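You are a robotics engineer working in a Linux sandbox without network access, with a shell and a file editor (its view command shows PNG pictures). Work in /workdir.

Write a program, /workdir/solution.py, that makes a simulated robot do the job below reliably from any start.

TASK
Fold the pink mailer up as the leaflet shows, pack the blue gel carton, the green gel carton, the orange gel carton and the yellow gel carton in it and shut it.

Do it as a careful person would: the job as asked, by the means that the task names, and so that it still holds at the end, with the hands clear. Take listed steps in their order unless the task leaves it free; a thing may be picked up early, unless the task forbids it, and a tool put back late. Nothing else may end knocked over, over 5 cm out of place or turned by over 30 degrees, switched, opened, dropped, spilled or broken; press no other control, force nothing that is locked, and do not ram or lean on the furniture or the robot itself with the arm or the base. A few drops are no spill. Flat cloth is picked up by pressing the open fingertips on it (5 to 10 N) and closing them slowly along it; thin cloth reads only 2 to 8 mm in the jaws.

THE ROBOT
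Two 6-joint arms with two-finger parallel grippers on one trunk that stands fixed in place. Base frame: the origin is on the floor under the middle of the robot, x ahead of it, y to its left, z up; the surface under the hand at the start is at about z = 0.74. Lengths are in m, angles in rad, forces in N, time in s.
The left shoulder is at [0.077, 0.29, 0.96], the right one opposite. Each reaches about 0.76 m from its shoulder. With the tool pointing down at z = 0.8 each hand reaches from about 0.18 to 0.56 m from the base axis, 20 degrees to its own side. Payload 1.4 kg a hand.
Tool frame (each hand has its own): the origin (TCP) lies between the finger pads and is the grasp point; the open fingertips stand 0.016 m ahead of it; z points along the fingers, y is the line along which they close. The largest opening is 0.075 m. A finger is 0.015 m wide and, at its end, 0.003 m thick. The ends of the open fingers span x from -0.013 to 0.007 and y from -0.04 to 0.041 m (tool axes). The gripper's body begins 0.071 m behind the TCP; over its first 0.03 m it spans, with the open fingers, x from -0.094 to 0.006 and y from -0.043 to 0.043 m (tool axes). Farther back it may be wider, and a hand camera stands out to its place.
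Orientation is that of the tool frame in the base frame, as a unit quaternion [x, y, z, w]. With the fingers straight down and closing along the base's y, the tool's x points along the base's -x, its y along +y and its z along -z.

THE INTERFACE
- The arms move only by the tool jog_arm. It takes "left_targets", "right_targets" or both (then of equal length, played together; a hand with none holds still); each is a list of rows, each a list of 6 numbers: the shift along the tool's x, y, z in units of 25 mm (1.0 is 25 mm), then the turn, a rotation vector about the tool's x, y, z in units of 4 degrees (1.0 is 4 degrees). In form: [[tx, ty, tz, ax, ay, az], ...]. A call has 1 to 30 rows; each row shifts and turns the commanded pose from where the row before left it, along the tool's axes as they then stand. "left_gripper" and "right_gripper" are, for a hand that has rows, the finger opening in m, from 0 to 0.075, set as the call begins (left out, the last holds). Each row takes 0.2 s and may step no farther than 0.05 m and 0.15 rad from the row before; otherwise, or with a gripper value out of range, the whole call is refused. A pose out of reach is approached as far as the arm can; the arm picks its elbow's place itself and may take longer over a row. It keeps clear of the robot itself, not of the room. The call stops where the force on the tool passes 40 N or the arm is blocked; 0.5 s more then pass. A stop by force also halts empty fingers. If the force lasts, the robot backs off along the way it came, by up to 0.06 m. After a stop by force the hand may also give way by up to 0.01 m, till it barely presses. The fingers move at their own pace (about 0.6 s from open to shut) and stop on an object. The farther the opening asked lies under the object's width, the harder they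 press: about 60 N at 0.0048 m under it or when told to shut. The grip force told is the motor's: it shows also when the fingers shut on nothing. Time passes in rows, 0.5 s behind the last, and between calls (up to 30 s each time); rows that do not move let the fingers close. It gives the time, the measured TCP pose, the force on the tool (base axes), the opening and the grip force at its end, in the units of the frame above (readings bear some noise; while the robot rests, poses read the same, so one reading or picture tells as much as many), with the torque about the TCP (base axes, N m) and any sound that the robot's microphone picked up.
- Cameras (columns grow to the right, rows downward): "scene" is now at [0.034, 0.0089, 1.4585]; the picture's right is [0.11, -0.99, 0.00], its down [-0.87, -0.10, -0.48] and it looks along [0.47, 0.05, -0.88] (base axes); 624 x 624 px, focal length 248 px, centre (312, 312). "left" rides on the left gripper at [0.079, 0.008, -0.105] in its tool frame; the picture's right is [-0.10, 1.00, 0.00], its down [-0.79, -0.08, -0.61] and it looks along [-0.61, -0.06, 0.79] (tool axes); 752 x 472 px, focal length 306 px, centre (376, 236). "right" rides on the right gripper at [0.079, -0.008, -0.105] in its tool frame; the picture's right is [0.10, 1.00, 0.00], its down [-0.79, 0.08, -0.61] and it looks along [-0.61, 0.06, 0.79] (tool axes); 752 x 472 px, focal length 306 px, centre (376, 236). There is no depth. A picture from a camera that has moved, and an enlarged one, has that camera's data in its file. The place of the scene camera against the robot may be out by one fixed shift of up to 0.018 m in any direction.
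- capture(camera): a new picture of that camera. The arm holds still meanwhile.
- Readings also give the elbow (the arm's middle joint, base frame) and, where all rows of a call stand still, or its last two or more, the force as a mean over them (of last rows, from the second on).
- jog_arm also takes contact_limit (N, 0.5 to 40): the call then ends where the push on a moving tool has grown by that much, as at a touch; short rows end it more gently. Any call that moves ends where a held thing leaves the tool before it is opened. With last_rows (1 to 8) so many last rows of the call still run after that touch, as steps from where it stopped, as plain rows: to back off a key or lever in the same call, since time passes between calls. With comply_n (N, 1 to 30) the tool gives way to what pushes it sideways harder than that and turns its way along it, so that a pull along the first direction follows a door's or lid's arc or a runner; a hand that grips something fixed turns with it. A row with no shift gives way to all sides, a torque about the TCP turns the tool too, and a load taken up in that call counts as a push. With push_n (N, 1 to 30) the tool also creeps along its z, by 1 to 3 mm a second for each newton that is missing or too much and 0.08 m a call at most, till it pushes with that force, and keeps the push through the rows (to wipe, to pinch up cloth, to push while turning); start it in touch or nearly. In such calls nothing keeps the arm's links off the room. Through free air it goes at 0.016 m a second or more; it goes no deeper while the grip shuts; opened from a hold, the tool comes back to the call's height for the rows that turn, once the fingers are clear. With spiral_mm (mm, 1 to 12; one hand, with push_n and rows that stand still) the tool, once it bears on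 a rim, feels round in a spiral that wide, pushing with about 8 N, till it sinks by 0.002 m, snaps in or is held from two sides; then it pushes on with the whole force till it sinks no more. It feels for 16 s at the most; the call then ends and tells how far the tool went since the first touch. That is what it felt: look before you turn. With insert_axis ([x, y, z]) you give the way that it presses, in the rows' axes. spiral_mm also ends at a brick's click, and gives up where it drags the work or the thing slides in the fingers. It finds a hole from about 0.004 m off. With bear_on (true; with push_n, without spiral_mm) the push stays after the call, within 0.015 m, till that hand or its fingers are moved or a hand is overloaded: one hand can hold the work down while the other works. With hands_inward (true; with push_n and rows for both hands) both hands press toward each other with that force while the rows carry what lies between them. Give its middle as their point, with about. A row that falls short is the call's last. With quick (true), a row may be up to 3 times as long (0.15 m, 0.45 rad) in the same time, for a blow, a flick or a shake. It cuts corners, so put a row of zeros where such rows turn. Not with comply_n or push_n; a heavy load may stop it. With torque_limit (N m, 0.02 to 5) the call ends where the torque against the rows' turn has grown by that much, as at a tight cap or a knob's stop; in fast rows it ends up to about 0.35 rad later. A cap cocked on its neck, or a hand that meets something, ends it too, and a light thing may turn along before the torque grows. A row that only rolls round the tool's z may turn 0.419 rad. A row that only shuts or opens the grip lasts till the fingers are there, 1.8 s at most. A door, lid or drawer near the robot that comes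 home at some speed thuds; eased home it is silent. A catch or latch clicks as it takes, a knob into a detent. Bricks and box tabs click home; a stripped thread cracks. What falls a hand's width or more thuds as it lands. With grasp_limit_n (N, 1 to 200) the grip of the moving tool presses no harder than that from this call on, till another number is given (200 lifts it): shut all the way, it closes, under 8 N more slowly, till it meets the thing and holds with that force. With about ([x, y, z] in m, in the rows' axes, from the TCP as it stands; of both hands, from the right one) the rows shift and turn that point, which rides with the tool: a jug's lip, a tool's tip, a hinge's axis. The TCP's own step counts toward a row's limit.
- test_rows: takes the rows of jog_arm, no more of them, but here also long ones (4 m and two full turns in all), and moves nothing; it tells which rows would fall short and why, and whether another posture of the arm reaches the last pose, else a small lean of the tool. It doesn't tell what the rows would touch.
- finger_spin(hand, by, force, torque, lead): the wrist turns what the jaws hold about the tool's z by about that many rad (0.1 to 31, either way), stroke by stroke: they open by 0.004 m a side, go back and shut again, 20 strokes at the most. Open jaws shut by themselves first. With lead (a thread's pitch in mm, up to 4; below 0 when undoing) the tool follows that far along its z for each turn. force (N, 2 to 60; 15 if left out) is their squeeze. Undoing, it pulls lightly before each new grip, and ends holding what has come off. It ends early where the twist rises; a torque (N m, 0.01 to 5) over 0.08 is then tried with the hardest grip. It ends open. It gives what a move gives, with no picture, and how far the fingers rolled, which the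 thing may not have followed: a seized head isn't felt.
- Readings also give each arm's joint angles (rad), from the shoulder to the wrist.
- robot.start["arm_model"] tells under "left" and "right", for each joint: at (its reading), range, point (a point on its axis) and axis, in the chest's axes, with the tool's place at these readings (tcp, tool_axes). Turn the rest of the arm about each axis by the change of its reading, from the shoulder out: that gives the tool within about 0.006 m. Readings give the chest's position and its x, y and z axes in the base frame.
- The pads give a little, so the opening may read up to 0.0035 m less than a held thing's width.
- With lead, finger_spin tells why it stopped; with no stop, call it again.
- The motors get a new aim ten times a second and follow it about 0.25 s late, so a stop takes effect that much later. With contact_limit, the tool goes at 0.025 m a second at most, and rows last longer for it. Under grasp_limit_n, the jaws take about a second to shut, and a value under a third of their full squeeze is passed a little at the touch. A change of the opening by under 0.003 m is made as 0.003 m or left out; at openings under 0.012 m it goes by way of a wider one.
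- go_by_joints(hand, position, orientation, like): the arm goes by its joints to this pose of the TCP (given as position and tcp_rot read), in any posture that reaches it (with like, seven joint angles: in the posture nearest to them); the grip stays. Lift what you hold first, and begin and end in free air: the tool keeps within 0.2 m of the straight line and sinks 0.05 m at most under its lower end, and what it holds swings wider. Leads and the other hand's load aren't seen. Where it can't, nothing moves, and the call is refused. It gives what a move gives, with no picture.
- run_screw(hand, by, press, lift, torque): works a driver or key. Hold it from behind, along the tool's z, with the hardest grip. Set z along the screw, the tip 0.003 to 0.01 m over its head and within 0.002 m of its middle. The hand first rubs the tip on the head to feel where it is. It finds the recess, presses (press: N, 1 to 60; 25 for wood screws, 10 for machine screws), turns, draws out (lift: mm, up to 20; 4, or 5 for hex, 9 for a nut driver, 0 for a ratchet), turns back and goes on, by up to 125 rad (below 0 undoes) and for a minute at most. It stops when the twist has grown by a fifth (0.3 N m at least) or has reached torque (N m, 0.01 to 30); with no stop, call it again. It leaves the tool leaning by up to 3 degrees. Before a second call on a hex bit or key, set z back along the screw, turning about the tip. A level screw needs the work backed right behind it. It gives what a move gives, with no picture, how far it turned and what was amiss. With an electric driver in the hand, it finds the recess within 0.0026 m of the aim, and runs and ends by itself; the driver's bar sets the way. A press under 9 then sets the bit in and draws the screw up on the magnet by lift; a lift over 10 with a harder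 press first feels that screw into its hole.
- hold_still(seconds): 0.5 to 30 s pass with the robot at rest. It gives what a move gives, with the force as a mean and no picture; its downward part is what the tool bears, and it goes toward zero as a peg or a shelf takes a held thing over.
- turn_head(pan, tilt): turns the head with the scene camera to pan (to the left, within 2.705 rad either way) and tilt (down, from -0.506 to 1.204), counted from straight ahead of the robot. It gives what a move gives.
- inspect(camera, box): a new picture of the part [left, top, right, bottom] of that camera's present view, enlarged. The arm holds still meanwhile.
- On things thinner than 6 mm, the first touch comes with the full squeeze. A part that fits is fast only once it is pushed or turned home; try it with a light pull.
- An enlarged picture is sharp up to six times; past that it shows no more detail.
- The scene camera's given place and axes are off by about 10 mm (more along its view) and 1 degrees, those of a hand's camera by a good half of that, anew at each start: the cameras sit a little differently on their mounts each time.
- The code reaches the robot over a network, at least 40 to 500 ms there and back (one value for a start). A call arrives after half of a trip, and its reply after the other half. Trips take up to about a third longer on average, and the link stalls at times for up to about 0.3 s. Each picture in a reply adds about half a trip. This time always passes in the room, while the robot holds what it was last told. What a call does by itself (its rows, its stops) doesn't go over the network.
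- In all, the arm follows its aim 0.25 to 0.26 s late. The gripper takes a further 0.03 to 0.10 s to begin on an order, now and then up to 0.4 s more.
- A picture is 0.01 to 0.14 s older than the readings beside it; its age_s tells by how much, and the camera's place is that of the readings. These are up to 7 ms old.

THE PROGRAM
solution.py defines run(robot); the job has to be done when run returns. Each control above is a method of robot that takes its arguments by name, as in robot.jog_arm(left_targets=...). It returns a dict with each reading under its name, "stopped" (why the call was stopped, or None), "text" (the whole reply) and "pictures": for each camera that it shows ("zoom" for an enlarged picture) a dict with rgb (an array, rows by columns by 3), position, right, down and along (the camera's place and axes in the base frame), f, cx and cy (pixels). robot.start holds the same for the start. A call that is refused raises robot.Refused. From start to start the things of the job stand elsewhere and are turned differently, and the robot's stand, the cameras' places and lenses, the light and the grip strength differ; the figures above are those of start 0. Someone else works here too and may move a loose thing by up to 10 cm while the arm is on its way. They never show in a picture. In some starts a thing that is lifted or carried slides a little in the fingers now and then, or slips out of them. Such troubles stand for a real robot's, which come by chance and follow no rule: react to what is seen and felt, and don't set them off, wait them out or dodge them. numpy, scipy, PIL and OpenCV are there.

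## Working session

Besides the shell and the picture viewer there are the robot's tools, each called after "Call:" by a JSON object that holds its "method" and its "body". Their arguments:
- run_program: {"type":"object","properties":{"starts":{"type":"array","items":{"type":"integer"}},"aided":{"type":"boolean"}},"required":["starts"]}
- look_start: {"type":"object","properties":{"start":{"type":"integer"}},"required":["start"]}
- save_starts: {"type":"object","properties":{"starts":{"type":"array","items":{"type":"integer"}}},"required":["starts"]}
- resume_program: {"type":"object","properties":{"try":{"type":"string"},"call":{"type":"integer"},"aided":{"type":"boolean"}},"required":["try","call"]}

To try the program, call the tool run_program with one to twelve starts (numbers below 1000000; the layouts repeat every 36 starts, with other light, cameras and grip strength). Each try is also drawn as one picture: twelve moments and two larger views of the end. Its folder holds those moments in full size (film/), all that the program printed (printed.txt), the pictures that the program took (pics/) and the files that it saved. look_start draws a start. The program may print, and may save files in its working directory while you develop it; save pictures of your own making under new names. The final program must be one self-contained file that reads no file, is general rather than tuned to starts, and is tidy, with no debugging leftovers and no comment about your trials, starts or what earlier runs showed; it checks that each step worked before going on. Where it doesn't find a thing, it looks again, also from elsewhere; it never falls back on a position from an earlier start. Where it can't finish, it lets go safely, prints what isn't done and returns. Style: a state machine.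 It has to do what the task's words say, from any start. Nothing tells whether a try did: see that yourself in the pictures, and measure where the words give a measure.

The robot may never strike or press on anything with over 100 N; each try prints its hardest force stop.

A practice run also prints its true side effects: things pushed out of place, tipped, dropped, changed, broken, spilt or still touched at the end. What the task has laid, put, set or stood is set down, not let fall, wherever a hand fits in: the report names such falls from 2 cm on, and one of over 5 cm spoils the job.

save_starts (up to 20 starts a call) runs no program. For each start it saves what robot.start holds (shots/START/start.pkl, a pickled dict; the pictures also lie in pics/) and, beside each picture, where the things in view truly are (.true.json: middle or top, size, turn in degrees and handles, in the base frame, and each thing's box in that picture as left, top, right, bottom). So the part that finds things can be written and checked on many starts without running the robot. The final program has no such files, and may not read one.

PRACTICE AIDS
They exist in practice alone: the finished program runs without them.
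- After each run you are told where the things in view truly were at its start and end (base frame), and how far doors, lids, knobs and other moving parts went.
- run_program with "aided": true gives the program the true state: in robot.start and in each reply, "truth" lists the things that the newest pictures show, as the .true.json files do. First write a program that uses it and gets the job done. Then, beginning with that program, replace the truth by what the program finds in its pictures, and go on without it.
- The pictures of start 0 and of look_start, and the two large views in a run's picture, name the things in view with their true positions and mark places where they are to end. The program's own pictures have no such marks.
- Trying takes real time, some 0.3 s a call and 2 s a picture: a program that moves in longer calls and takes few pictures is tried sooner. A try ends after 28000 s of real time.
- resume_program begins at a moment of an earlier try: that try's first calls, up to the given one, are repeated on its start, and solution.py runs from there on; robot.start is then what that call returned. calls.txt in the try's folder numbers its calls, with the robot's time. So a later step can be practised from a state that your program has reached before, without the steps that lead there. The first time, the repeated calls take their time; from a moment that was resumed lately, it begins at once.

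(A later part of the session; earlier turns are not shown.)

View /workdir/pics/a.png

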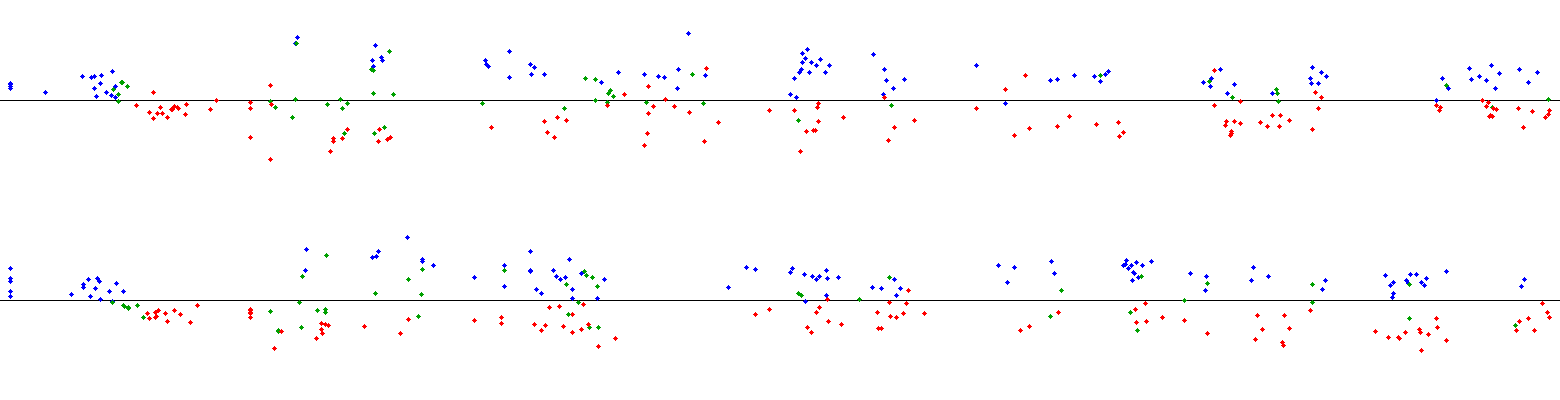

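```bash
cd /workdir && ls && ls runs src dev exp
```

```text
build.py
dev
exp
geo.py
pics
runs
shots
solution.py
src
start0
tab.py
topdown.py
dev:
__pycache__
card0.py
core.py
fit0.py
io0.py
lib0.py
mock.py
mont.py
t1.py
t2.py
t3.py
v1.py

exp:
cal1.py

runs:
003_start2
004_start16
005_start3
006_start7
007_start7
008_start7
009_start7
010_start7
011_start7
012_start3
013_start3
014_start3
015_start3
016_start7
017_start0
017_start1
017_start10
017_start11
017_start2
017_start3
017_start4
017_start5
017_start6
017_start7
017_start8
017_start9
018_start7

src:
00_head.py
10_kin.py
20_card.py
30_world.py
40_motion.py
```

```bash
cd /workdir && cat src/00_head.py src/10_kin.py src/20_card.py
```

```text
"""Fold the pink mailer, pack the four gel cartons and shut it.

Lengths are in mm and angles in rad, unless a name or comment says otherwise.
"""
import cv2
import numpy as np
from scipy.ndimage import gaussian_filter1d, map_coordinates
from scipy.optimize import least_squares
from scipy.spatial.transform import Rotation

DEG = np.pi / 180
TABLE = 740.0
UP = np.array([0.0, 0.0, 1.0])


class Trouble(Exception):
    """A step could not be planned or did not work."""


def turn(vector):
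    """Rotation matrices of rotation vectors."""
    vector = np.asarray(vector, float)
    return Rotation.from_rotvec(vector.reshape(-1, 3)).as_matrix().reshape(vector.shape + (3,))


def turn_vector(matrix):
    """Rotation vectors of rotation matrices."""
    return Rotation.from_matrix(matrix.reshape(-1, 3, 3)).as_rotvec().reshape(matrix.shape[:-1])


def about(axis, angle):
    """Rotation matrices about the x (0), y (1) or z (2) axis."""
    angle = np.asarray(angle, float)
    i, j = (axis + 1) % 3, (axis + 2) % 3
    matrix = np.zeros(angle.shape + (3, 3))
    matrix[..., axis, axis] = 1
    matrix[..., i, i] = matrix[..., j, j] = np.cos(angle)
    matrix[..., j, i] = np.sin(angle)
    matrix[..., i, j] = -np.sin(angle)
    return matrix


def unit(vector):
    vector = np.asarray(vector, float)
    return vector / (np.linalg.norm(vector, axis=-1, keepdims=True) + 1e-12)


def tool_axes(z, x):
    """Tool orientation with the fingers along z and the x axis as near to x as can be."""
    z, x = unit(z), np.asarray(x, float)
    x = unit(x - z * (x * z).sum(-1, keepdims=True))
    return np.stack([x, np.cross(z, x), np.broadcast_to(z, x.shape)], -1)


def apply(matrix, vector):
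    return np.einsum('...ij,...j->...i', matrix, vector)
# ---------------------------------------------------------------- arm kinematics

UPPER_ARM, FOREARM, WRIST_LINK, SHOULDER_OUT, ELBOW_ZERO = 264.0, 252.2, 73.7, 20.0, 0.2402
WRIST_TO_TCP = np.array([44.0, 0.0, 166.6])
JOINT_LOW = np.array([-2.5, -1.536, 0.42, -1.536, -1.536, -2.059])
JOINT_HIGH = np.array([2.5, 2.059, 3.054, 1.536, 1.536, 2.059])
TIP = np.array([0.0, 0.0, 16.0])


def arm_base(side):
    return np.array([60.0, 300.0 * side, 960.0])


def arm_chain(q, side):
    """Shoulder, elbow, the two wrist joints, the TCP and the tool axes at joint angles q."""
    swing, shoulder, elbow, bend, yaw, roll = np.moveaxis(np.asarray(q, float), -1, 0)
    pitch = shoulder + elbow + bend
    out = np.stack([np.cos(swing), np.sin(swing), 0 * swing], -1)
    points = [arm_base(side) + SHOULDER_OUT * out]
    for length, angle in ((UPPER_ARM, shoulder), (FOREARM, shoulder + elbow - ELBOW_ZERO), (WRIST_LINK, pitch)):
        points.append(points[-1] + length * (np.sin(angle)[..., None] * out + np.cos(angle)[..., None] * UP))
    axes = about(2, swing) @ about(1, pitch) @ about(0, -yaw) @ about(2, roll)
    return points, points[-1] + axes @ WRIST_TO_TCP, axes


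def tool_pose(q, side):
    return arm_chain(q, side)[1:]


def joints_for(tcp, axes, side):
    """Joint angles that give a tool pose; nan where it is out of reach."""
    wrist = tcp - axes @ WRIST_TO_TCP - arm_base(side)
    swing = np.arctan2(wrist[..., 1], wrist[..., 0])
    local = about(2, -swing) @ axes
    pitch = np.arctan2(local[..., 0, 2], local[..., 2, 2]) % (2 * np.pi)
    yaw = np.arcsin(np.clip(local[..., 1, 2], -1, 1))
    roll = np.arctan2(local[..., 1, 0], local[..., 1, 1])
    out = np.hypot(wrist[..., 0], wrist[..., 1]) - SHOULDER_OUT - WRIST_LINK * np.sin(pitch)
    up = wrist[..., 2] - WRIST_LINK * np.cos(pitch)
    cosine = (out ** 2 + up ** 2 - UPPER_ARM ** 2 - FOREARM ** 2) / (2 * UPPER_ARM * FOREARM)
    fold = np.where(abs(cosine) <= 1, np.arccos(np.clip(cosine, -1, 1)), np.nan)
    shoulder = np.arctan2(out, up) - np.arctan2(FOREARM * np.sin(fold), UPPER_ARM + FOREARM * np.cos(fold))
    elbow = fold + ELBOW_ZERO
    return np.stack([swing, shoulder, elbow, pitch - shoulder - elbow, yaw, roll], -1)


def joint_room(q):
    """How far the nearest joint is from its end; negative where q is not feasible."""
    return np.nan_to_num(np.minimum(q - JOINT_LOW, JOINT_HIGH - q).min(-1), nan=-1.0)


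def gravity_load(q):
    """Rough torque (N m) that the arm's weight puts on each joint."""
    def energy(angles):
        (_, elbow, bend, wrist), _, axes = arm_chain(angles, 1)
        hand = wrist + axes @ np.array([8.0, 0.0, 75.0])
        return 9.81e-3 * (1.15 * elbow + 0.5 * bend + 0.8 * wrist + 0.7 * hand)[..., 2]
    q = np.asarray(q, float)[..., None, :]
    step = 1e-4 * np.eye(6)
    return (energy(q + step) - energy(q - step)) / 2e-4
# ---------------------------------------------------------------- the mailer
# Its own frame: u to the right, v from the front wall toward the lid, w up from the middle of the board.

BOARD = 2.8
HALF_DEPTH, HALF_WIDTH, WALL = 66.5, 108.3, 63.0
EAR_AT, WING_AT, LID_AT, TUCK_AT, LID_DEPTH = 105.0, 96.6, 129.5, 258.5, 129.0
EAR_SHAPE = [(105, 69.8), (163.5, 69.8), (167.2, 73.3), (167.2, 111.8), (142.2, 125.1), (105, 127.8)]
WING_SHAPE = [(96.6, 131.8), (106.1, 133.8), (115.5, 138.9), (124.8, 147.3), (134.1, 158.4), (143.3, 174.2),
              (150.6, 187.2), (150.6, 233.5), (96.6, 251.9)]
TUCK_SHAPE = [(92.4, 258.5), (92.4, 293), (90, 303.5), (83, 311.5), (71, 315)]
SIDES = {1: 'right', -1: 'left'}


class Panel:
    """A rigid part of the blank: its outline when flat and the crease that joins it to its parent."""

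    def __init__(self, parent, hinge, outward, outline):
        self.parent = parent
        self.hinge = np.array([*hinge, 0.0])
        self.outward = np.array([*outward, 0.0])
        self.axis = np.cross(self.outward, UP)
        outline = np.array(outline, float)
        edges = np.roll(outline, -1, 0) - outline
        if (outline[:, 0] * edges[:, 1] - outline[:, 1] * edges[:, 0]).sum() < 0:
            outline = outline[::-1]
            edges = np.roll(outline, -1, 0) - outline
        self.outline = np.c_[outline, np.zeros(len(outline))]
        self.normals = unit(np.c_[edges[:, 1], -edges[:, 0], np.zeros(len(outline))])
        self.offsets = (self.normals * self.outline).sum(1)
        self.middle = self.outline.mean(0)
        self.radius = np.linalg.norm(self.outline - self.middle, axis=1).max()


def make_panels():
    def rectangle(u0, u1, v0, v1):
        return [(u0, v0), (u1, v0), (u1, v1), (u0, v1)]

    panels = {
        'base': Panel(None, (0, 0), (0, 1), rectangle(-HALF_WIDTH, HALF_WIDTH, -HALF_DEPTH, HALF_DEPTH)),
        'front': Panel('base', (0, -HALF_DEPTH), (0, -1), rectangle(-EAR_AT, EAR_AT, -LID_AT, -HALF_DEPTH)),
        'back': Panel('base', (0, HALF_DEPTH), (0, 1), rectangle(-EAR_AT, EAR_AT, HALF_DEPTH, LID_AT)),
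        'lid': Panel('back', (0, LID_AT), (0, 1), rectangle(-WING_AT, WING_AT, LID_AT, TUCK_AT)),
        'tuck': Panel('lid', (0, TUCK_AT), (0, 1), TUCK_SHAPE + [(-u, v) for u, v in TUCK_SHAPE[::-1]])}
    for side, name in SIDES.items():
        for part, parent, at, shape in (
                ('front ear', 'front', EAR_AT, [(u, -v) for u, v in EAR_SHAPE]),
                ('back ear', 'back', EAR_AT, EAR_SHAPE),
                ('outer', 'base', HALF_WIDTH, rectangle(HALF_WIDTH, 171.3, -68, 68)),
                ('top', name + ' outer', 171.3, rectangle(171.3, 178.1, -64.4, 64.4)),
                ('inner', name + ' top', 178.1, [(178.1, -64.3), (238.9, -60.8), (238.9, 60.8), (178.1, 64.3)]),
                ('wing', 'lid', WING_AT, WING_SHAPE)):
            panels[f'{name} {part}'] = Panel(parent, (side * at, 0), (side, 0), [(side * u, v) for u, v in shape])
    return panels


PANELS = make_panels()


class Mailer:
    """Where the mailer lies and how far each crease is folded."""

    def __init__(self, place, axes, angles=None):
        self.place, self.axes = np.array(place, float), axes
        self.angles = {**dict.fromkeys(PANELS, 0.0), **(angles or {})}
        self.frames = {'base': (self.place, axes)}
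        for name, panel in PANELS.items():
            if panel.parent:
                origin, parent_axes = self.frames[panel.parent]
                own_axes = parent_axes @ about(int(panel.axis[0] == 0), panel.axis.sum() * self.angles[name])
                self.frames[name] = origin + (parent_axes - own_axes) @ panel.hinge, own_axes

    @classmethod
    def lying(cls, x, y, heading, angles=None):
        return cls((x, y, TABLE + BOARD / 2), about(2, heading), angles)

    @property
    def heading(self):
        return np.arctan2(self.axes[1, 0], self.axes[0, 0])

    def folded(self, angles):
        return Mailer(self.place, self.axes, {**self.angles, **angles})

    def point(self, name, flat):
        """Where points of a panel, given as on the flat blank, are now."""
        origin, axes = self.frames[name]
        return origin + np.asarray(flat, float) @ axes.T

    def way(self, name, flat):
        return np.asarray(flat, float) @ self.frames[name][1].T

    def distance(self, name, points):
        """Distance of points from a panel's surface."""
        panel, (origin, axes) = PANELS[name], self.frames[name]
        normals = np.vstack([panel.normals, UP]) @ axes.T
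        offsets = np.append(panel.offsets, 0) + normals @ origin
        values = normals.astype(points.dtype) @ points.T - offsets[:, None].astype(points.dtype)
        return np.hypot(np.maximum(values[:-1].max(0), 0), values[-1]) - BOARD / 2
```

```bash
cd /workdir && cat src/30_world.py src/40_motion.py exp/cal1.py build.py dev/mock.py
```

```text
# ---------------------------------------------------------------- room for the arms
# An arm is a set of balls; the fingers, which have to work close to the card, get many small ones.

def finger_balls():
    balls = []
    for z, thickness, count in ((14.5, 3, 3), (9, 4, 3), (2, 5, 4), (-6, 6.5, 4), (-15, 8.5, 5), (-26, 12, 5),
                                (-38, 16, 5), (-52, 21, 4), (-63, 22, 4)):
        back = max(-7 - 1.04 * (16 - z), -92)
        for x in np.linspace(7 - thickness / 2, back + thickness / 2 + 1.5, count):
            balls.append((x, thickness / 2, z, thickness / 2))
    return np.array(balls)


FINGER = finger_balls()
PALM = np.array([(x, y, -86, 16) for x in (-78, -55, -32, -10) for y in (-28, 0, 28)]
                + [(-44, 0, -114, 31), (-44, 0, -140, 31), (-44, 0, -168, 37), (86, 0, -118, 23)]
                + [(x, 0, -126, 12) for x in (0, 20, 40, 60)], float)
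LINK_SHARES = [(0, 0.35, 45), (0, 0.6, 45), (0, 0.82, 48), (1, 0.0, 55), (1, 0.25, 45), (1, 0.45, 38), (1, 0.62, 36),
               (1, 0.8, 36), (2, 0.0, 40), (2, 0.5, 38)]
RADII = np.r_[FINGER[:, 3], FINGER[:, 3], PALM[:, 3], [radius for *_, radius in LINK_SHARES]].astype('f4')
ON_FINGERS = 2 * len(FINGER)
ON_HAND = ON_FINGERS + len(PALM)


def hand_balls(gap):
    """Middles of the hand's balls in the tool frame."""
    finger = FINGER[:, :3] + (0, gap / 2, 0)
    return np.vstack([finger, finger * (1, -1, 1), PALM[:, :3]])


def arm_balls(q, side, gap):
    joints, tcp, axes = arm_chain(q, side)
    hand = tcp[..., None, :] + hand_balls(gap) @ np.swapaxes(axes, -1, -2)
    links = np.stack([joints[i] + share * (joints[i + 1] - joints[i]) for i, share, _ in LINK_SHARES], -2)
    return np.concatenate([hand, links], -2).astype('f4')


class Block:
    """An upright box that the arms keep away from."""

    def __init__(self, middle, size, heading=0.0):
        self.middle, self.half, self.axes = np.array(middle, 'f4'), np.array(size, 'f4') / 2, about(2, heading)

    def distance(self, points):
        beyond = abs((points - self.middle) @ self.axes.astype('f4')) - self.half
        outside = np.maximum(beyond, 0)
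        return np.sqrt(np.einsum('...i,...i', outside, outside)) + np.minimum(beyond.max(-1), 0)


TRUNK = [Block((30, 0, 820), (270, 860, 160)), Block((0, 0, 1200), (90, 90, 700)),
         Block((60, 300, 940), (110, 110, 140)), Block((60, -300, 940), (110, 110, 140))]


class Scene:
    """All that one arm has to keep clear of."""

    def __init__(self, mailer=None, blocks=(), other=None):
        self.mailer, self.blocks, self.other = mailer, list(blocks), other

    def room(self, q, side, gap, touch=None, wanted=12.0):
        """Least free distance of the arm in each posture of q, up to the wanted one.

        touch names a point of the tool that is meant to touch the card or the table: near it the balls get an
        allowance, which fades with the distance from that point.
        """
        q = np.atleast_2d(q)
        balls = arm_balls(q, side, gap)
        allowance = np.zeros(len(RADII), 'f4')
        if touch is not None:
            away = np.linalg.norm(hand_balls(gap)[:, None] - np.atleast_2d(touch), axis=-1).min(1)
            allowance[:ON_HAND] = np.clip(wanted + 2 - 0.2 * np.maximum(away - 8, 0), 0, None)
        soft = balls[..., 2] - TABLE
        if self.mailer is not None:
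            soft = np.minimum(soft, self.card_distance(balls, wanted))
        room = (soft - RADII + allowance).min(1)
        for block in TRUNK:
            room = np.minimum(room, (block.distance(balls[:, :ON_HAND]) - RADII[:ON_HAND]).min(1))
        for block in self.blocks:
            room = np.minimum(room, (block.distance(balls) - RADII).min(1))
        if self.other is not None:
            room = np.minimum(room, self.arm_distance(balls, wanted))
        return np.minimum(room, wanted)

    def card_distance(self, balls, wanted):
        points = balls.reshape(-1, 3)
        reach = np.tile(RADII, len(balls)) + wanted + BOARD
        result = np.full(len(points), 1e3, 'f4')
        for name, panel in PANELS.items():
            origin, axes = self.mailer.frames[name]
            near = np.flatnonzero(abs(points @ axes[:, 2].astype('f4') - np.float32(origin @ axes[:, 2])) < reach)
            if len(near):
                result[near] = np.minimum(result[near], self.mailer.distance(name, points[near]))
        return result.reshape(balls.shape[:2])

    def arm_distance(self, balls, wanted):
        points, radii = balls.reshape(-1, 3), np.tile(RADII, len(balls))
        low, high = (self.other - RADII[:, None]).min(0), (self.other + RADII[:, None]).max(0)
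        near = np.flatnonzero((np.maximum(low - points, points - high).max(1) < radii + wanted))
        result = np.full(len(points), 1e3, 'f4')
        centre = self.other[0]
        others = self.other - centre
        for part in np.array_split(near, 1 + len(near) // 20000):
            own = points[part] - centre
            squares = (own ** 2).sum(1)[:, None] + (others ** 2).sum(1) - 2 * own @ others.T
            result[part] = (np.sqrt(np.maximum(squares, 0)) - RADII).min(1, initial=1e3) - radii[part]
        return result.reshape(balls.shape[:2]).min(1)


JOINT_REACH = np.array([450.0, 500.0, 400.0, 260.0, 190.0, 90.0])


def joint_line(a, b, step=8.0):
    """Postures from a (left out) to b, so close that no part of the arm moves much over step between two."""
    count = int(np.linalg.norm((b - a) * JOINT_REACH) / step) + 1
    return a + (b - a) * np.arange(1, count + 1)[:, None] / count


def find_path(scene, side, gap, start, goal, room=12.0):
    """Corner postures of a free path between two postures (two trees grown toward each other, then shortened)."""
    ends = np.array([start, goal])
    end_room = scene.room(ends, side, gap, wanted=room)

    def free_part(a, b):
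        line = joint_line(a, b)
        away = np.linalg.norm((line[:, None] - ends) * JOINT_REACH, axis=-1)
        needed = np.minimum(end_room - 1.0 + 0.12 * away, room - 0.01).min(1)
        blocked = np.flatnonzero(scene.room(line, side, gap, wanted=room) < needed)
        return (line, True) if not len(blocked) else (line[:blocked[0]], False)

    def trace(tree, index):
        return [] if index < 0 else trace(tree, tree[1][index]) + [tree[0][index]]

    def grow(tree, target, limit):
        spans = np.linalg.norm((np.array(tree[0]) - target) * JOINT_REACH, axis=1)
        near = int(spans.argmin())
        share = min(1.0, limit / max(spans[near], 1e-6))
        line, whole = free_part(tree[0][near], tree[0][near] + share * (target - tree[0][near]))
        if len(line):
            tree[0].append(line[-1] if whole else line[len(line) // 2])
            tree[1].append(near)
        return len(line) > 0, whole and share == 1.0

    if free_part(start, goal)[1]:
        return [start, goal]
    random = np.random.default_rng(0)
    trees = ([start], [-1]), ([goal], [-1])
    for attempt in range(3000):
        tree, other = trees[attempt % 2], trees[1 - attempt % 2]
        centre = start + random.random() * (goal - start) if random.random() < 0.6 else tree[0][0]
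        spread = random.choice([40, 100, 250]) / np.maximum(JOINT_REACH, 200)
        target = np.clip(centre + spread * random.normal(size=6), JOINT_LOW + 0.03, JOINT_HIGH - 0.03)
        if grow(tree, target, 150)[0] and grow(other, tree[0][-1], 1e9)[1]:
            break
    else:
        raise Trouble('no free path for the arm')
    path = trace(trees[0], len(trees[0][0]) - 1) + trace(trees[1], len(trees[1][0]) - 1)[-2::-1]
    for _ in range(60):
        if len(path) < 3:
            break
        i, j = sorted(random.choice(len(path) - 1, 2, replace=False))
        a, b = (path[k] + random.random() * (path[k + 1] - path[k]) for k in (i, j))
        if free_part(a, b)[1]:
            path = path[:i + 1] + [a, b] + path[j + 1:]
    return path
# ---------------------------------------------------------------- moving the arms

NOMINAL_MOUNT = {1: ((79.0, 7.6, -105.2), (-28.45, -31.36, 91.84)), -1: ((79.0, -8.0, -104.2), (-30.55, -27.71, 81.17))}
FLEX_PER_NM = np.array([0, 0, 0, 0.6, 0.6, 0.6]) * DEG
STICTION = np.zeros(6)
SAG_PER_NM = np.zeros(6)


class Arm:
    """One arm. Postures are true joint angles: the readings corrected by what its camera has shown."""

    def __init__(self, name, side):
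        self.name, self.side = name, side
        self.offsets = np.zeros(6)
        place, rotation = NOMINAL_MOUNT[side]
        self.mount = np.array(place), turn(np.array(rotation) * DEG)
        self.reading = self.command = self.aim = None
        self.gap = self.opening = 75.0
        self.lean = np.zeros(6)

    def read(self, reply):
        angles = reply[self.name + '_joint angles']
        self.reading = np.array([-self.side * angles[0], angles[1], angles[3], angles[4],
                                 self.side * (angles[5] - np.pi / 2), -self.side * angles[6]])
        self.gap = 1000 * reply[self.name + '_finger_gap']

    def true(self, reading):
        return reading + self.offsets - FLEX_PER_NM * gravity_load(reading)

    def as_read(self, q):
        return q - self.offsets + FLEX_PER_NM * gravity_load(q)

    @property
    def q(self):
        return self.true(self.reading)

    @property
    def pose(self):
        return tool_pose(self.q, self.side)

    def point(self, spot=TIP):
        tcp, axes = self.pose
        return tcp + axes @ spot

    def posture(self, point, axes, spot=TIP):
        """The posture that brings a spot of the tool to a point."""
        return joints_for(point - apply(axes, spot), axes, self.side)

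    def balls(self):
        return arm_balls(self.q, self.side, self.gap)

    def rows_to(self, commands):
        """Rows of jog_arm that lead from the present command through the given ones."""
        places, axes = tool_pose(np.vstack([self.command, commands]), self.side)
        back = np.swapaxes(axes[:-1], 1, 2)
        return np.c_[apply(back, np.diff(places, axis=0)) / 25, turn_vector(back @ axes[1:]) / (4 * DEG)].tolist()


class Body:
    """Both arms and the link to the robot."""

    def __init__(self, robot):
        self.robot = robot
        self.arms = self.left, self.right = Arm('left', 1), Arm('right', -1)
        self.log = []
        self.take(robot.start)
        for arm in self.arms:
            arm.command, arm.aim = arm.reading, arm.q

    def other(self, arm):
        return self.arms[arm is self.left]

    def take(self, reply):
        self.reply = reply
        for arm in self.arms:
            arm.read(reply)
            self.log.append((arm.name, arm.command, arm.reading, reply['t']))

    def anchor(self, arm, reading):
        """Give the arm an absolute command, so that the rows start from a known pose."""
        tcp, axes = tool_pose(reading, arm.side)
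        arm.command = reading
        self.take(self.robot.go_by_joints(hand=arm.name, position=(tcp / 1000).tolist(),
                                          orientation=Rotation.from_matrix(axes).as_quat().tolist()))
        arm.aim = arm.true(reading)

    def send(self, commands, **options):
        """Play joint commands (one a row) for one or both arms."""
        count = max(map(len, commands.values()))
        for first in range(0, count, 30):
            call = dict(options)
            for arm, rows in commands.items():
                part = rows[np.minimum(np.arange(first, min(first + 30, count)), len(rows) - 1)]
                call[arm.name + '_targets'] = arm.rows_to(part)
                call[arm.name + '_gripper'] = arm.opening / 1000
                arm.command = part[-1]
            self.take(self.robot.jog_arm(**call))
            if self.reply['stopped'] or 'short by' in self.reply['text']:
                raise Trouble(f"the arm was stopped: {self.reply['stopped'] or self.reply['text']}")


def timed(path, side, step):
    """Postures along a path, one for each row, with the tool moving step mm a row at most."""
    fine = np.vstack([path[0]] + [joint_line(a, b, 2.0) for a, b in zip(path, path[1:])])
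    places, axes = tool_pose(fine, side)
    turns = np.linalg.norm(turn_vector(np.swapaxes(axes[:-1], 1, 2) @ axes[1:]), axis=1)
    cost = np.maximum(np.linalg.norm(np.diff(places, axis=0), axis=1) / step, turns / min(0.11, step / 120))
    clock = np.r_[0, np.cumsum(cost + 1e-9)]
    ticks = np.linspace(0, clock[-1], int(clock[-1]) + 2)[1:]
    return np.stack([np.interp(ticks, clock, column) for column in fine.T], 1)
import pickle
np.set_printoptions(suppress=True,precision=2,linewidth=200)
def true_mailer(truth):
    m=[t for t in truth if t['name']=='pink mailer'][0]
    return Mailer.lying(m['centre'][0]*1000,m['centre'][1]*1000,m['yaw']*DEG)
def run(robot):
    body=Body(robot); m=true_mailer(robot.start['truth']); shots=[]; rng=np.random.default_rng(3)
    props=[Block(np.array(t['centre'])*1000,(130,100,60),t['yaw']*DEG) for t in robot.start['truth'] if 'carton' in t['name']]
    def go(arm,q,room=20):
        path=find_path(Scene(m,props,body.other(arm).balls()),arm.side,75,arm.aim,q,room)
        body.send({arm:arm.as_read(timed(path,arm.side,35))}); arm.aim=q
    park={a:np.array([a.side*1.2,0.1,1.7,1.3,0,0]) for a in body.arms}
    for arm in body.arms: body.anchor(arm,arm.reading); print(body.reply['text'][:300])
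    for arm in body.arms: go(arm,park[arm])
    for arm in body.arms[::-1]:
        for n in range(8):
            while True:
                az=np.arctan2(*(m.place-arm_base(arm.side))[1::-1])
                axes=tool_axes(np.r_[rng.normal(size=2)*0.5,-1],about(2,az+np.pi+rng.uniform(-1.7,1.7))[:,0])
                q=arm.posture(m.point('base',[rng.uniform(-120,120),rng.uniform(-80,100),rng.uniform(50,130)]),axes)
                if joint_room(q)>0.12 and Scene(m,props).room(q,arm.side,75,wanted=40)[0]>=40: break
            arm.opening=75*(n%2)
            go(arm,q)
            for k in range(4):
                q2=q+rng.normal(size=6)*[.015,.015,.02,.04,.04,.05]
                body.send({arm:arm.as_read(timed([arm.aim,q2],arm.side,8))}); arm.aim=q2
                if k==1: body.take(robot.hold_still(seconds=3))
            shots.append((arm.name,arm.reading,arm.gap,robot.capture(camera=arm.name)['pictures'][arm.name]))
        go(arm,park[arm])
    pickle.dump((shots,body.log,m.place,m.heading),open('cal.pkl','wb'))
import sys,glob
parts=sorted(glob.glob('/workdir/src/[0-9]*.py'))
if len(sys.argv)>1: parts=[p for p in parts if not p.endswith('99_run.py')]+sys.argv[1:]
open('/workdir/solution.py','w').write('\n\n'.join(open(p).read().rstrip()+'\n' for p in parts))
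open('/workdir/dev/core.py','w').write('\n\n'.join(open(p).read().rstrip()+'\n' for p in sorted(glob.glob('/workdir/src/[0-9]*.py'))))
compile(open('/workdir/solution.py').read(),'solution.py','exec')
"""dry run of solution.py against an ideal arm with no physics"""
import sys,pickle,runpy,copy,time,os; sys.path.insert(0,'/workdir/dev')
import json
from core import *
class Refused(Exception): pass
class Mock:
    Refused=Refused
    def __init__(s,n):
        s.start=pickle.load(open(f'/workdir/shots/{n}/start.pkl','rb'))
        s.start['truth']=json.load(open(f'/workdir/shots/{n}/pics/000_scene.true.json'))['things']
        s.pose={h:[np.array(s.start[h+'_position'])*1000,Rotation.from_quat(s.start[h+'_tcp_rot']).as_matrix()] for h in('left','right')}
        s.gap={'left':.075,'right':.075}; s.t=0; s.calls=0
    def reply(s):
        r=dict(s.start); r.update(t=s.t,stopped=None,text=''); s.calls+=1
        for h,sd in(('left',1),('right',-1)):
            q=joints_for(*s.pose[h],sd); r[h+'_joint angles']=[-sd*q[0],q[1],0,q[2],q[3],np.pi/2+sd*q[4],-sd*q[5]]; r[h+'_finger_gap']=s.gap[h]
        return r
    def jog_arm(s,**k):
        for h,sd in(('left',1),('right',-1)):
            rows=k.get(h+'_targets') or []
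            assert len(rows)<=30
            for r in np.array(rows):
                assert np.linalg.norm(r[:3])*25<=50 and np.linalg.norm(r[3:])*4*DEG<=0.15,r
                p,R=s.pose[h]; s.pose[h]=[p+R@r[:3]*25,R@turn(r[3:]*4*DEG)]
                q=joints_for(*s.pose[h],sd); assert joint_room(q)>-0.002 or (q[2]>0.26 and joint_room(np.r_[q[:2],1,q[3:]])>-0.002),(h,q)
            if h+'_gripper' in k: s.gap[h]=k[h+'_gripper']; assert 0<=s.gap[h]<=0.075
        s.t+=0.7+0.2*max(len(k.get(h+'_targets') or []) for h in s.gap); return s.reply()
    def go_by_joints(s,hand,position,orientation,like=None):
        s.pose[hand]=[np.array(position)*1000,Rotation.from_quat(orientation).as_matrix()]; return s.reply()
    def hold_still(s,seconds): s.t+=seconds; return s.reply()
    def turn_head(s,**k): return s.reply()
    def capture(s,camera): return dict(pictures={camera:s.start['pictures'][camera]},truth=s.start['truth'])
    def inspect(s,camera,box): return dict(pictures={'zoom':s.start['pictures'][camera]},truth=s.start['truth'])
if __name__=='__main__':
    os.makedirs('/tmp/mock',exist_ok=True); os.chdir('/tmp/mock')
    for n in sys.argv[1:]:
        t=time.time(); r=Mock(int(n)); runpy.run_path('/workdir/solution.py')['run'](r); print('start',n,'sim',round(r.t),'calls',r.calls,'cpu',round(time.time()-t,1))
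```

```bash
cd /workdir && cat dev/card0.py dev/t2.py dev/io0.py dev/mont.py && ls runs/018_start7 runs/018_start7/pics start0 start0/pics
```

```text
import numpy as np,cv2
from scipy.ndimage import map_coordinates
from lib0 import ex,rv,Rz
HALF=[(0,-118.5),(5.5,-120),(9.5,-124),(11,-129.5),(105,-129.5),(105.3,-127.8),(142.2,-125.1),(167.2,-111.8),(167.2,-73.3),(163.5,-69.8),None,(171.3,-68),(171.5,-64.2),(178,-64.2),(238.7,-60.8),(238.7,-48),(241.7,-45.8),(241.7,-25),(238.7,-22.6),
(238.7,22.6),(241.7,25),(241.7,45.8),(238.7,48),(238.7,60.8),(178,64.2),(171.5,64.2),(171.3,68),None,(163.5,69.8),(167.2,73.3),(167.2,111.8),(142.2,125.1),(105.3,127.8),None,(97.7,132),(106.1,133.8),(115.5,138.9),(124.8,147.3),(134.1,158.4),(143.3,174.2),(150.6,187.2),(150.6,233.5),(97.2,251.7),(96.6,258.5),(92.4,258.5),(92.4,292),None,(70,315),(0,315),None,
(99.8,21.5),(99.8,48.8),(103.9,48.8),(103.9,21.5),(99.8,21.5),None,(99.8,-48.8),(99.8,-21.5),(103.9,-21.5),(103.9,-48.8),(99.8,-48.8)]
def flat_samples(step=4):
    P=[];N=[];I=[]
    for k,(a,b) in enumerate(zip(HALF,HALF[1:])):
        if a is None or b is None: continue
        a,b=np.array(a,float),np.array(b,float); L=np.linalg.norm(b-a)
        if L<4: continue
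        n=max(1,int(L/step)); t=(b-a)/L
        for s in(1,-1):
            for i in range(n):
                p=a+(b-a)*(i+.5)/n; P.append([s*p[0],p[1],2.8]); N.append([s*t[1],-t[0],0]); I.append(k)
    return np.array(P),np.array(N),np.array(I)
def cam(p):
    R=np.array([p['right'],p['down'],p['along']]).T; u,s,v=np.linalg.svd(R)
    return np.array(p['position'])*1000,u@v
def proj(p,c,R,P):
    q=(P-c)@R; z=np.maximum(q[...,2],1)
    return np.stack([p['cx']-.5+p['f']*q[...,0]/z,p['cy']-.5+p['f']*q[...,1]/z],-1),q[...,2]
def pink(rgb,s=0.8):
    a=np.log(cv2.GaussianBlur(rgb.astype('f4'),(0,0),s)+12)
    return a[...,0]+a[...,2]-2*a[...,1],a.mean(-1)
def fit(p,c0,R0,P,N,sched=(40,30,20,12,8,5,3,3),sig=(20,0.08)):
    "camera pose (in the frame of P) from pink outline"
    K,L=pink(p['rgb']); x=np.zeros(6); H,W=K.shape
    piv=c0+R0[:,2]*130
    def pose(x): D=ex(x[3:]); return piv+x[:3]+D@(c0-piv),D@R0
    for rng in sched:
        c,R=pose(x); a,z=proj(p,c,R,P); b,_=proj(p,c,R,P+0.5*np.cross([0,0,1],N)); e,_=proj(p,c,R,P+0.5*N)
        t=b-a; t/=np.linalg.norm(t,axis=1,keepdims=True)+1e-9; n=np.c_[t[:,1],-t[:,0]]; n*=np.sign(((e-a)*n).sum(1))[:,None]
        ok=(z>20)&(a[:,0]>3)&(a[:,0]<W-4)&(a[:,1]>3)&(a[:,1]<H-4)
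        s=np.arange(-rng-2,rng+2.1,0.5); Q=a[:,None]+s[None,:,None]*n[:,None]
        k=map_coordinates(K,[Q[...,1],Q[...,0]],order=1,mode='nearest'); l=map_coordinates(L,[Q[...,1],Q[...,0]],order=1,mode='nearest')
        f=k+0.5*l; g=f[:,:-4]-f[:,4:]; sm=s[2:-2]
        j=(g*np.exp(-0.5*(sm/rng)**2)).argmax(1); i=np.arange(len(j)); jj=np.clip(j,1,len(sm)-2)
        g0,g1,g2=g[i,jj-1],g[i,jj],g[i,jj+1]; d=sm[jj]+0.25*np.clip((g2-g0)/np.maximum(2*g1-g0-g2,1e-6),-2,2)
        out=np.minimum(jj+10,len(s)-1)
        ok&=(g1>0.15)&(k[i,np.maximum(jj-2,0)]>0.15)&~((l[i,out]<4.1)&(l[i,-1]<4.1)&(rng>0))
        tgt=(a*n).sum(1)+d
        for it in range(4):
            r=(proj(p,*pose(x),P)[0]*n).sum(1)-tgt
            J=np.stack([((proj(p,*pose(x+h),P)[0]*n).sum(1)-tgt-r)/h.sum() for h in np.diag([.1]*3+[1e-3]*3)],1)
            sc=rng/4; w=ok/(1+(r/sc)**2)**2/max(sc,1)**2
            pr=np.diag(1/np.repeat(sig,3)**2)
            A=J.T@(w[:,None]*J)+pr; x=x-np.linalg.solve(A,J.T@(w*r)+pr@x)
    inl=ok&(abs(r)<1.5)
    return *pose(x),dict(r=r,ok=ok,inl=inl,a=a,cov=np.linalg.inv(A),rms=r[inl].std(),n=n,z=z)
import sys,pickle; sys.path.insert(0,'/workdir/dev')
from io0 import *; from lib0 import *; from card0 import *
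from scipy.optimize import least_squares
for s in(0,7,8):
  st=pickle.load(open(f'shots/{s}/start.pkl','rb'))
  for h in('left','right'):
    c,R=cam(st['pictures'][h]); Rt=Rot.from_quat(st[h+'_tcp_rot']).as_matrix(); pt=np.array(st[h+'_position'])*1000
    print(s,h,(Rt.T@(c-pt)).round(1),np.degrees(rv(Rt.T@R)).round(2),st['pictures'][h]['f'])
    if s==7 and h=='left': MC,MR=Rt.T@(c-pt),Rt.T@R
def fk(q,side=1):
    az,q2,q4,q5,y,r=q; e=q4-0.2402; p=q2+q4+q5
    A=ex([0,0,az]); R=A@ex([0,p,0])@ex([-y,0,0])@ex([0,0,r])
    W=np.array([60,300*side,960])+A@[20+264*np.sin(q2)+252.2*np.sin(q2+e)+73.7*np.sin(p),0,264*np.cos(q2)+252.2*np.cos(q2+e)+73.7*np.cos(p)]
    return W+R@[44,0,166.6],R
P,N,I=flat_samples(); o=np.array([402,-69,740.]); Rb=Rz(-71.3)
D=[];res=[]
for f in sorted(glob.glob('runs/016_start7/pics/*left.png')):
    p=load(f); c,R=cam(p); c0=Rb.T@(c-o); R0=Rb.T@R
    c1,R1,q=fit(p,c0,R0,P,N,sig=(30,0.08))
    res+=list((q['r']*q['z']/p['f'])[q['ok']&(P[:,1]>314)])
    Rt=R@MR.T; pt=c-Rt@MC; j=ik('left',pt/1000,Rt)
    D.append((j,c1,R1)); print(np.degrees(j).round(0),q['inl'].sum(),round(q['rms'],2))
print('tuck',np.median(res))
def grav(q):
    "gravity torque per joint, numerically"
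    def U(q):
        az,q2,q4,q5,y,r=q; e=q4-0.2402; p,R=fk(q); W=p-R@[44,0,166.6]
        return 9.81e-3*(1.3*132*np.cos(q2)+1.0*(264*np.cos(q2)+126*np.cos(q2+e))+0.8*(W[2]-960)+0.7*((W+R@[8,0,75])[2]-960))
    return np.array([(U(q+h)-U(q-h))/2e-4 for h in np.eye(6)*1e-4])
G=[grav(j) for j,_,_ in D]
def resid(x,mode):
    out=[]
    for (j,c1,R1),g in zip(D,G):
        dq=x[:6].copy()
        if mode>=1: dq-=g*x[[15,15,16,17,17,17]]
        if mode>=2: dq-=np.tanh(g/0.03)*x[18]
        p,R=fk(j+np.radians(dq)); c=p+R@(MC+x[6:9]); Rc=R@ex(np.radians(x[9:12]))@MR
        B=Rz(-71.3+x[14]); cc=o+[x[12],x[13],0]+B@c1; RR=B@R1
        tip=lambda c,Rc:c+Rc@MR.T@([0,0,16]-MC)
        out.append(np.r_[tip(c,Rc)-tip(cc,RR),np.degrees(rv(Rc@RR.T))*3])
    return np.r_[np.ravel(out),x/np.r_[[2]*6,[6]*3,[1]*3,.5,.5,.3,1,1,3,1]*0.5]
for mode in(0,1,2):
    s=least_squares(resid,np.zeros(19),args=(mode,)); r=s.fun[:-19].reshape(-1,6)
    print(mode,'dq',s.x[:6].round(2),'mount',s.x[6:12].round(1),'box',s.x[12:15].round(1),s.x[15:].round(2),'rms',np.sqrt((r**2).mean(0)).round(2))
print(r.round(1))
import json,glob,numpy as np,cv2
def load(f):
    p=json.load(open(f.replace('.png','.json')))
    for k in('position','right','down','along'): p[k]=np.array(p[k],float)
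    p['rgb']=cv2.imread(f)[:,:,::-1].copy(); return p
def run(n): return sorted(glob.glob(f'/workdir/runs/{n}*'))[-1]
import sys,glob
from PIL import Image,ImageDraw
run=sorted(glob.glob(f'/workdir/runs/{sys.argv[1]}*'))[-1]
pat=sys.argv[2] if len(sys.argv)>2 else 'zoom'
w=int(sys.argv[3]) if len(sys.argv)>3 else 500
fs=[f for f in sorted(glob.glob(run+'/pics/*.png')) if any(p in f.split('/')[-1] for p in pat.split(',')) and '000_' not in f]
if len(sys.argv)>4: fs=eval('fs['+sys.argv[4]+']')
n=max(1,min(len(fs),1600//w)); ims=[Image.open(f) for f in fs]
h=max(int(i.height*w/i.width) for i in ims)
W=Image.new('RGB',(w*n,h*((len(fs)+n-1)//n)))
for i,(f,im) in enumerate(zip(fs,ims)):
    im=im.resize((w,int(im.height*w/im.width)),Image.LANCZOS); ImageDraw.Draw(im).text((3,3),f.split('/')[-1][:-4],fill=(0,0,255)); W.paste(im,(w*(i%n),h*(i//n)))
W.save('/workdir/pics/a.png')
runs/018_start7:
cal.pkl
calls.txt
film
film.png
pics
printed.txt
solution.py

runs/018_start7/pics:
000_left.json
000_left.png
000_right.json
000_right.png
000_scene.json
000_scene.png
014_right.json
014_right.png
023_right.json
023_right.png
032_right.json
032_right.png
041_right.json
041_right.png
050_right.json
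050_right.png
059_right.json
059_right.png
068_right.json
068_right.png
077_right.json
077_right.png
089_left.json
089_left.png
097_left.json
097_left.png
106_left.json
106_left.png
114_left.json
114_left.png
122_left.json
122_left.png
130_left.json
130_left.png
138_left.json
138_left.png
146_left.json
146_left.png

start0:
pics

start0/pics:
000_left.json
000_left.png
000_right.json
000_right.png
000_scene.json
000_scene.png
```

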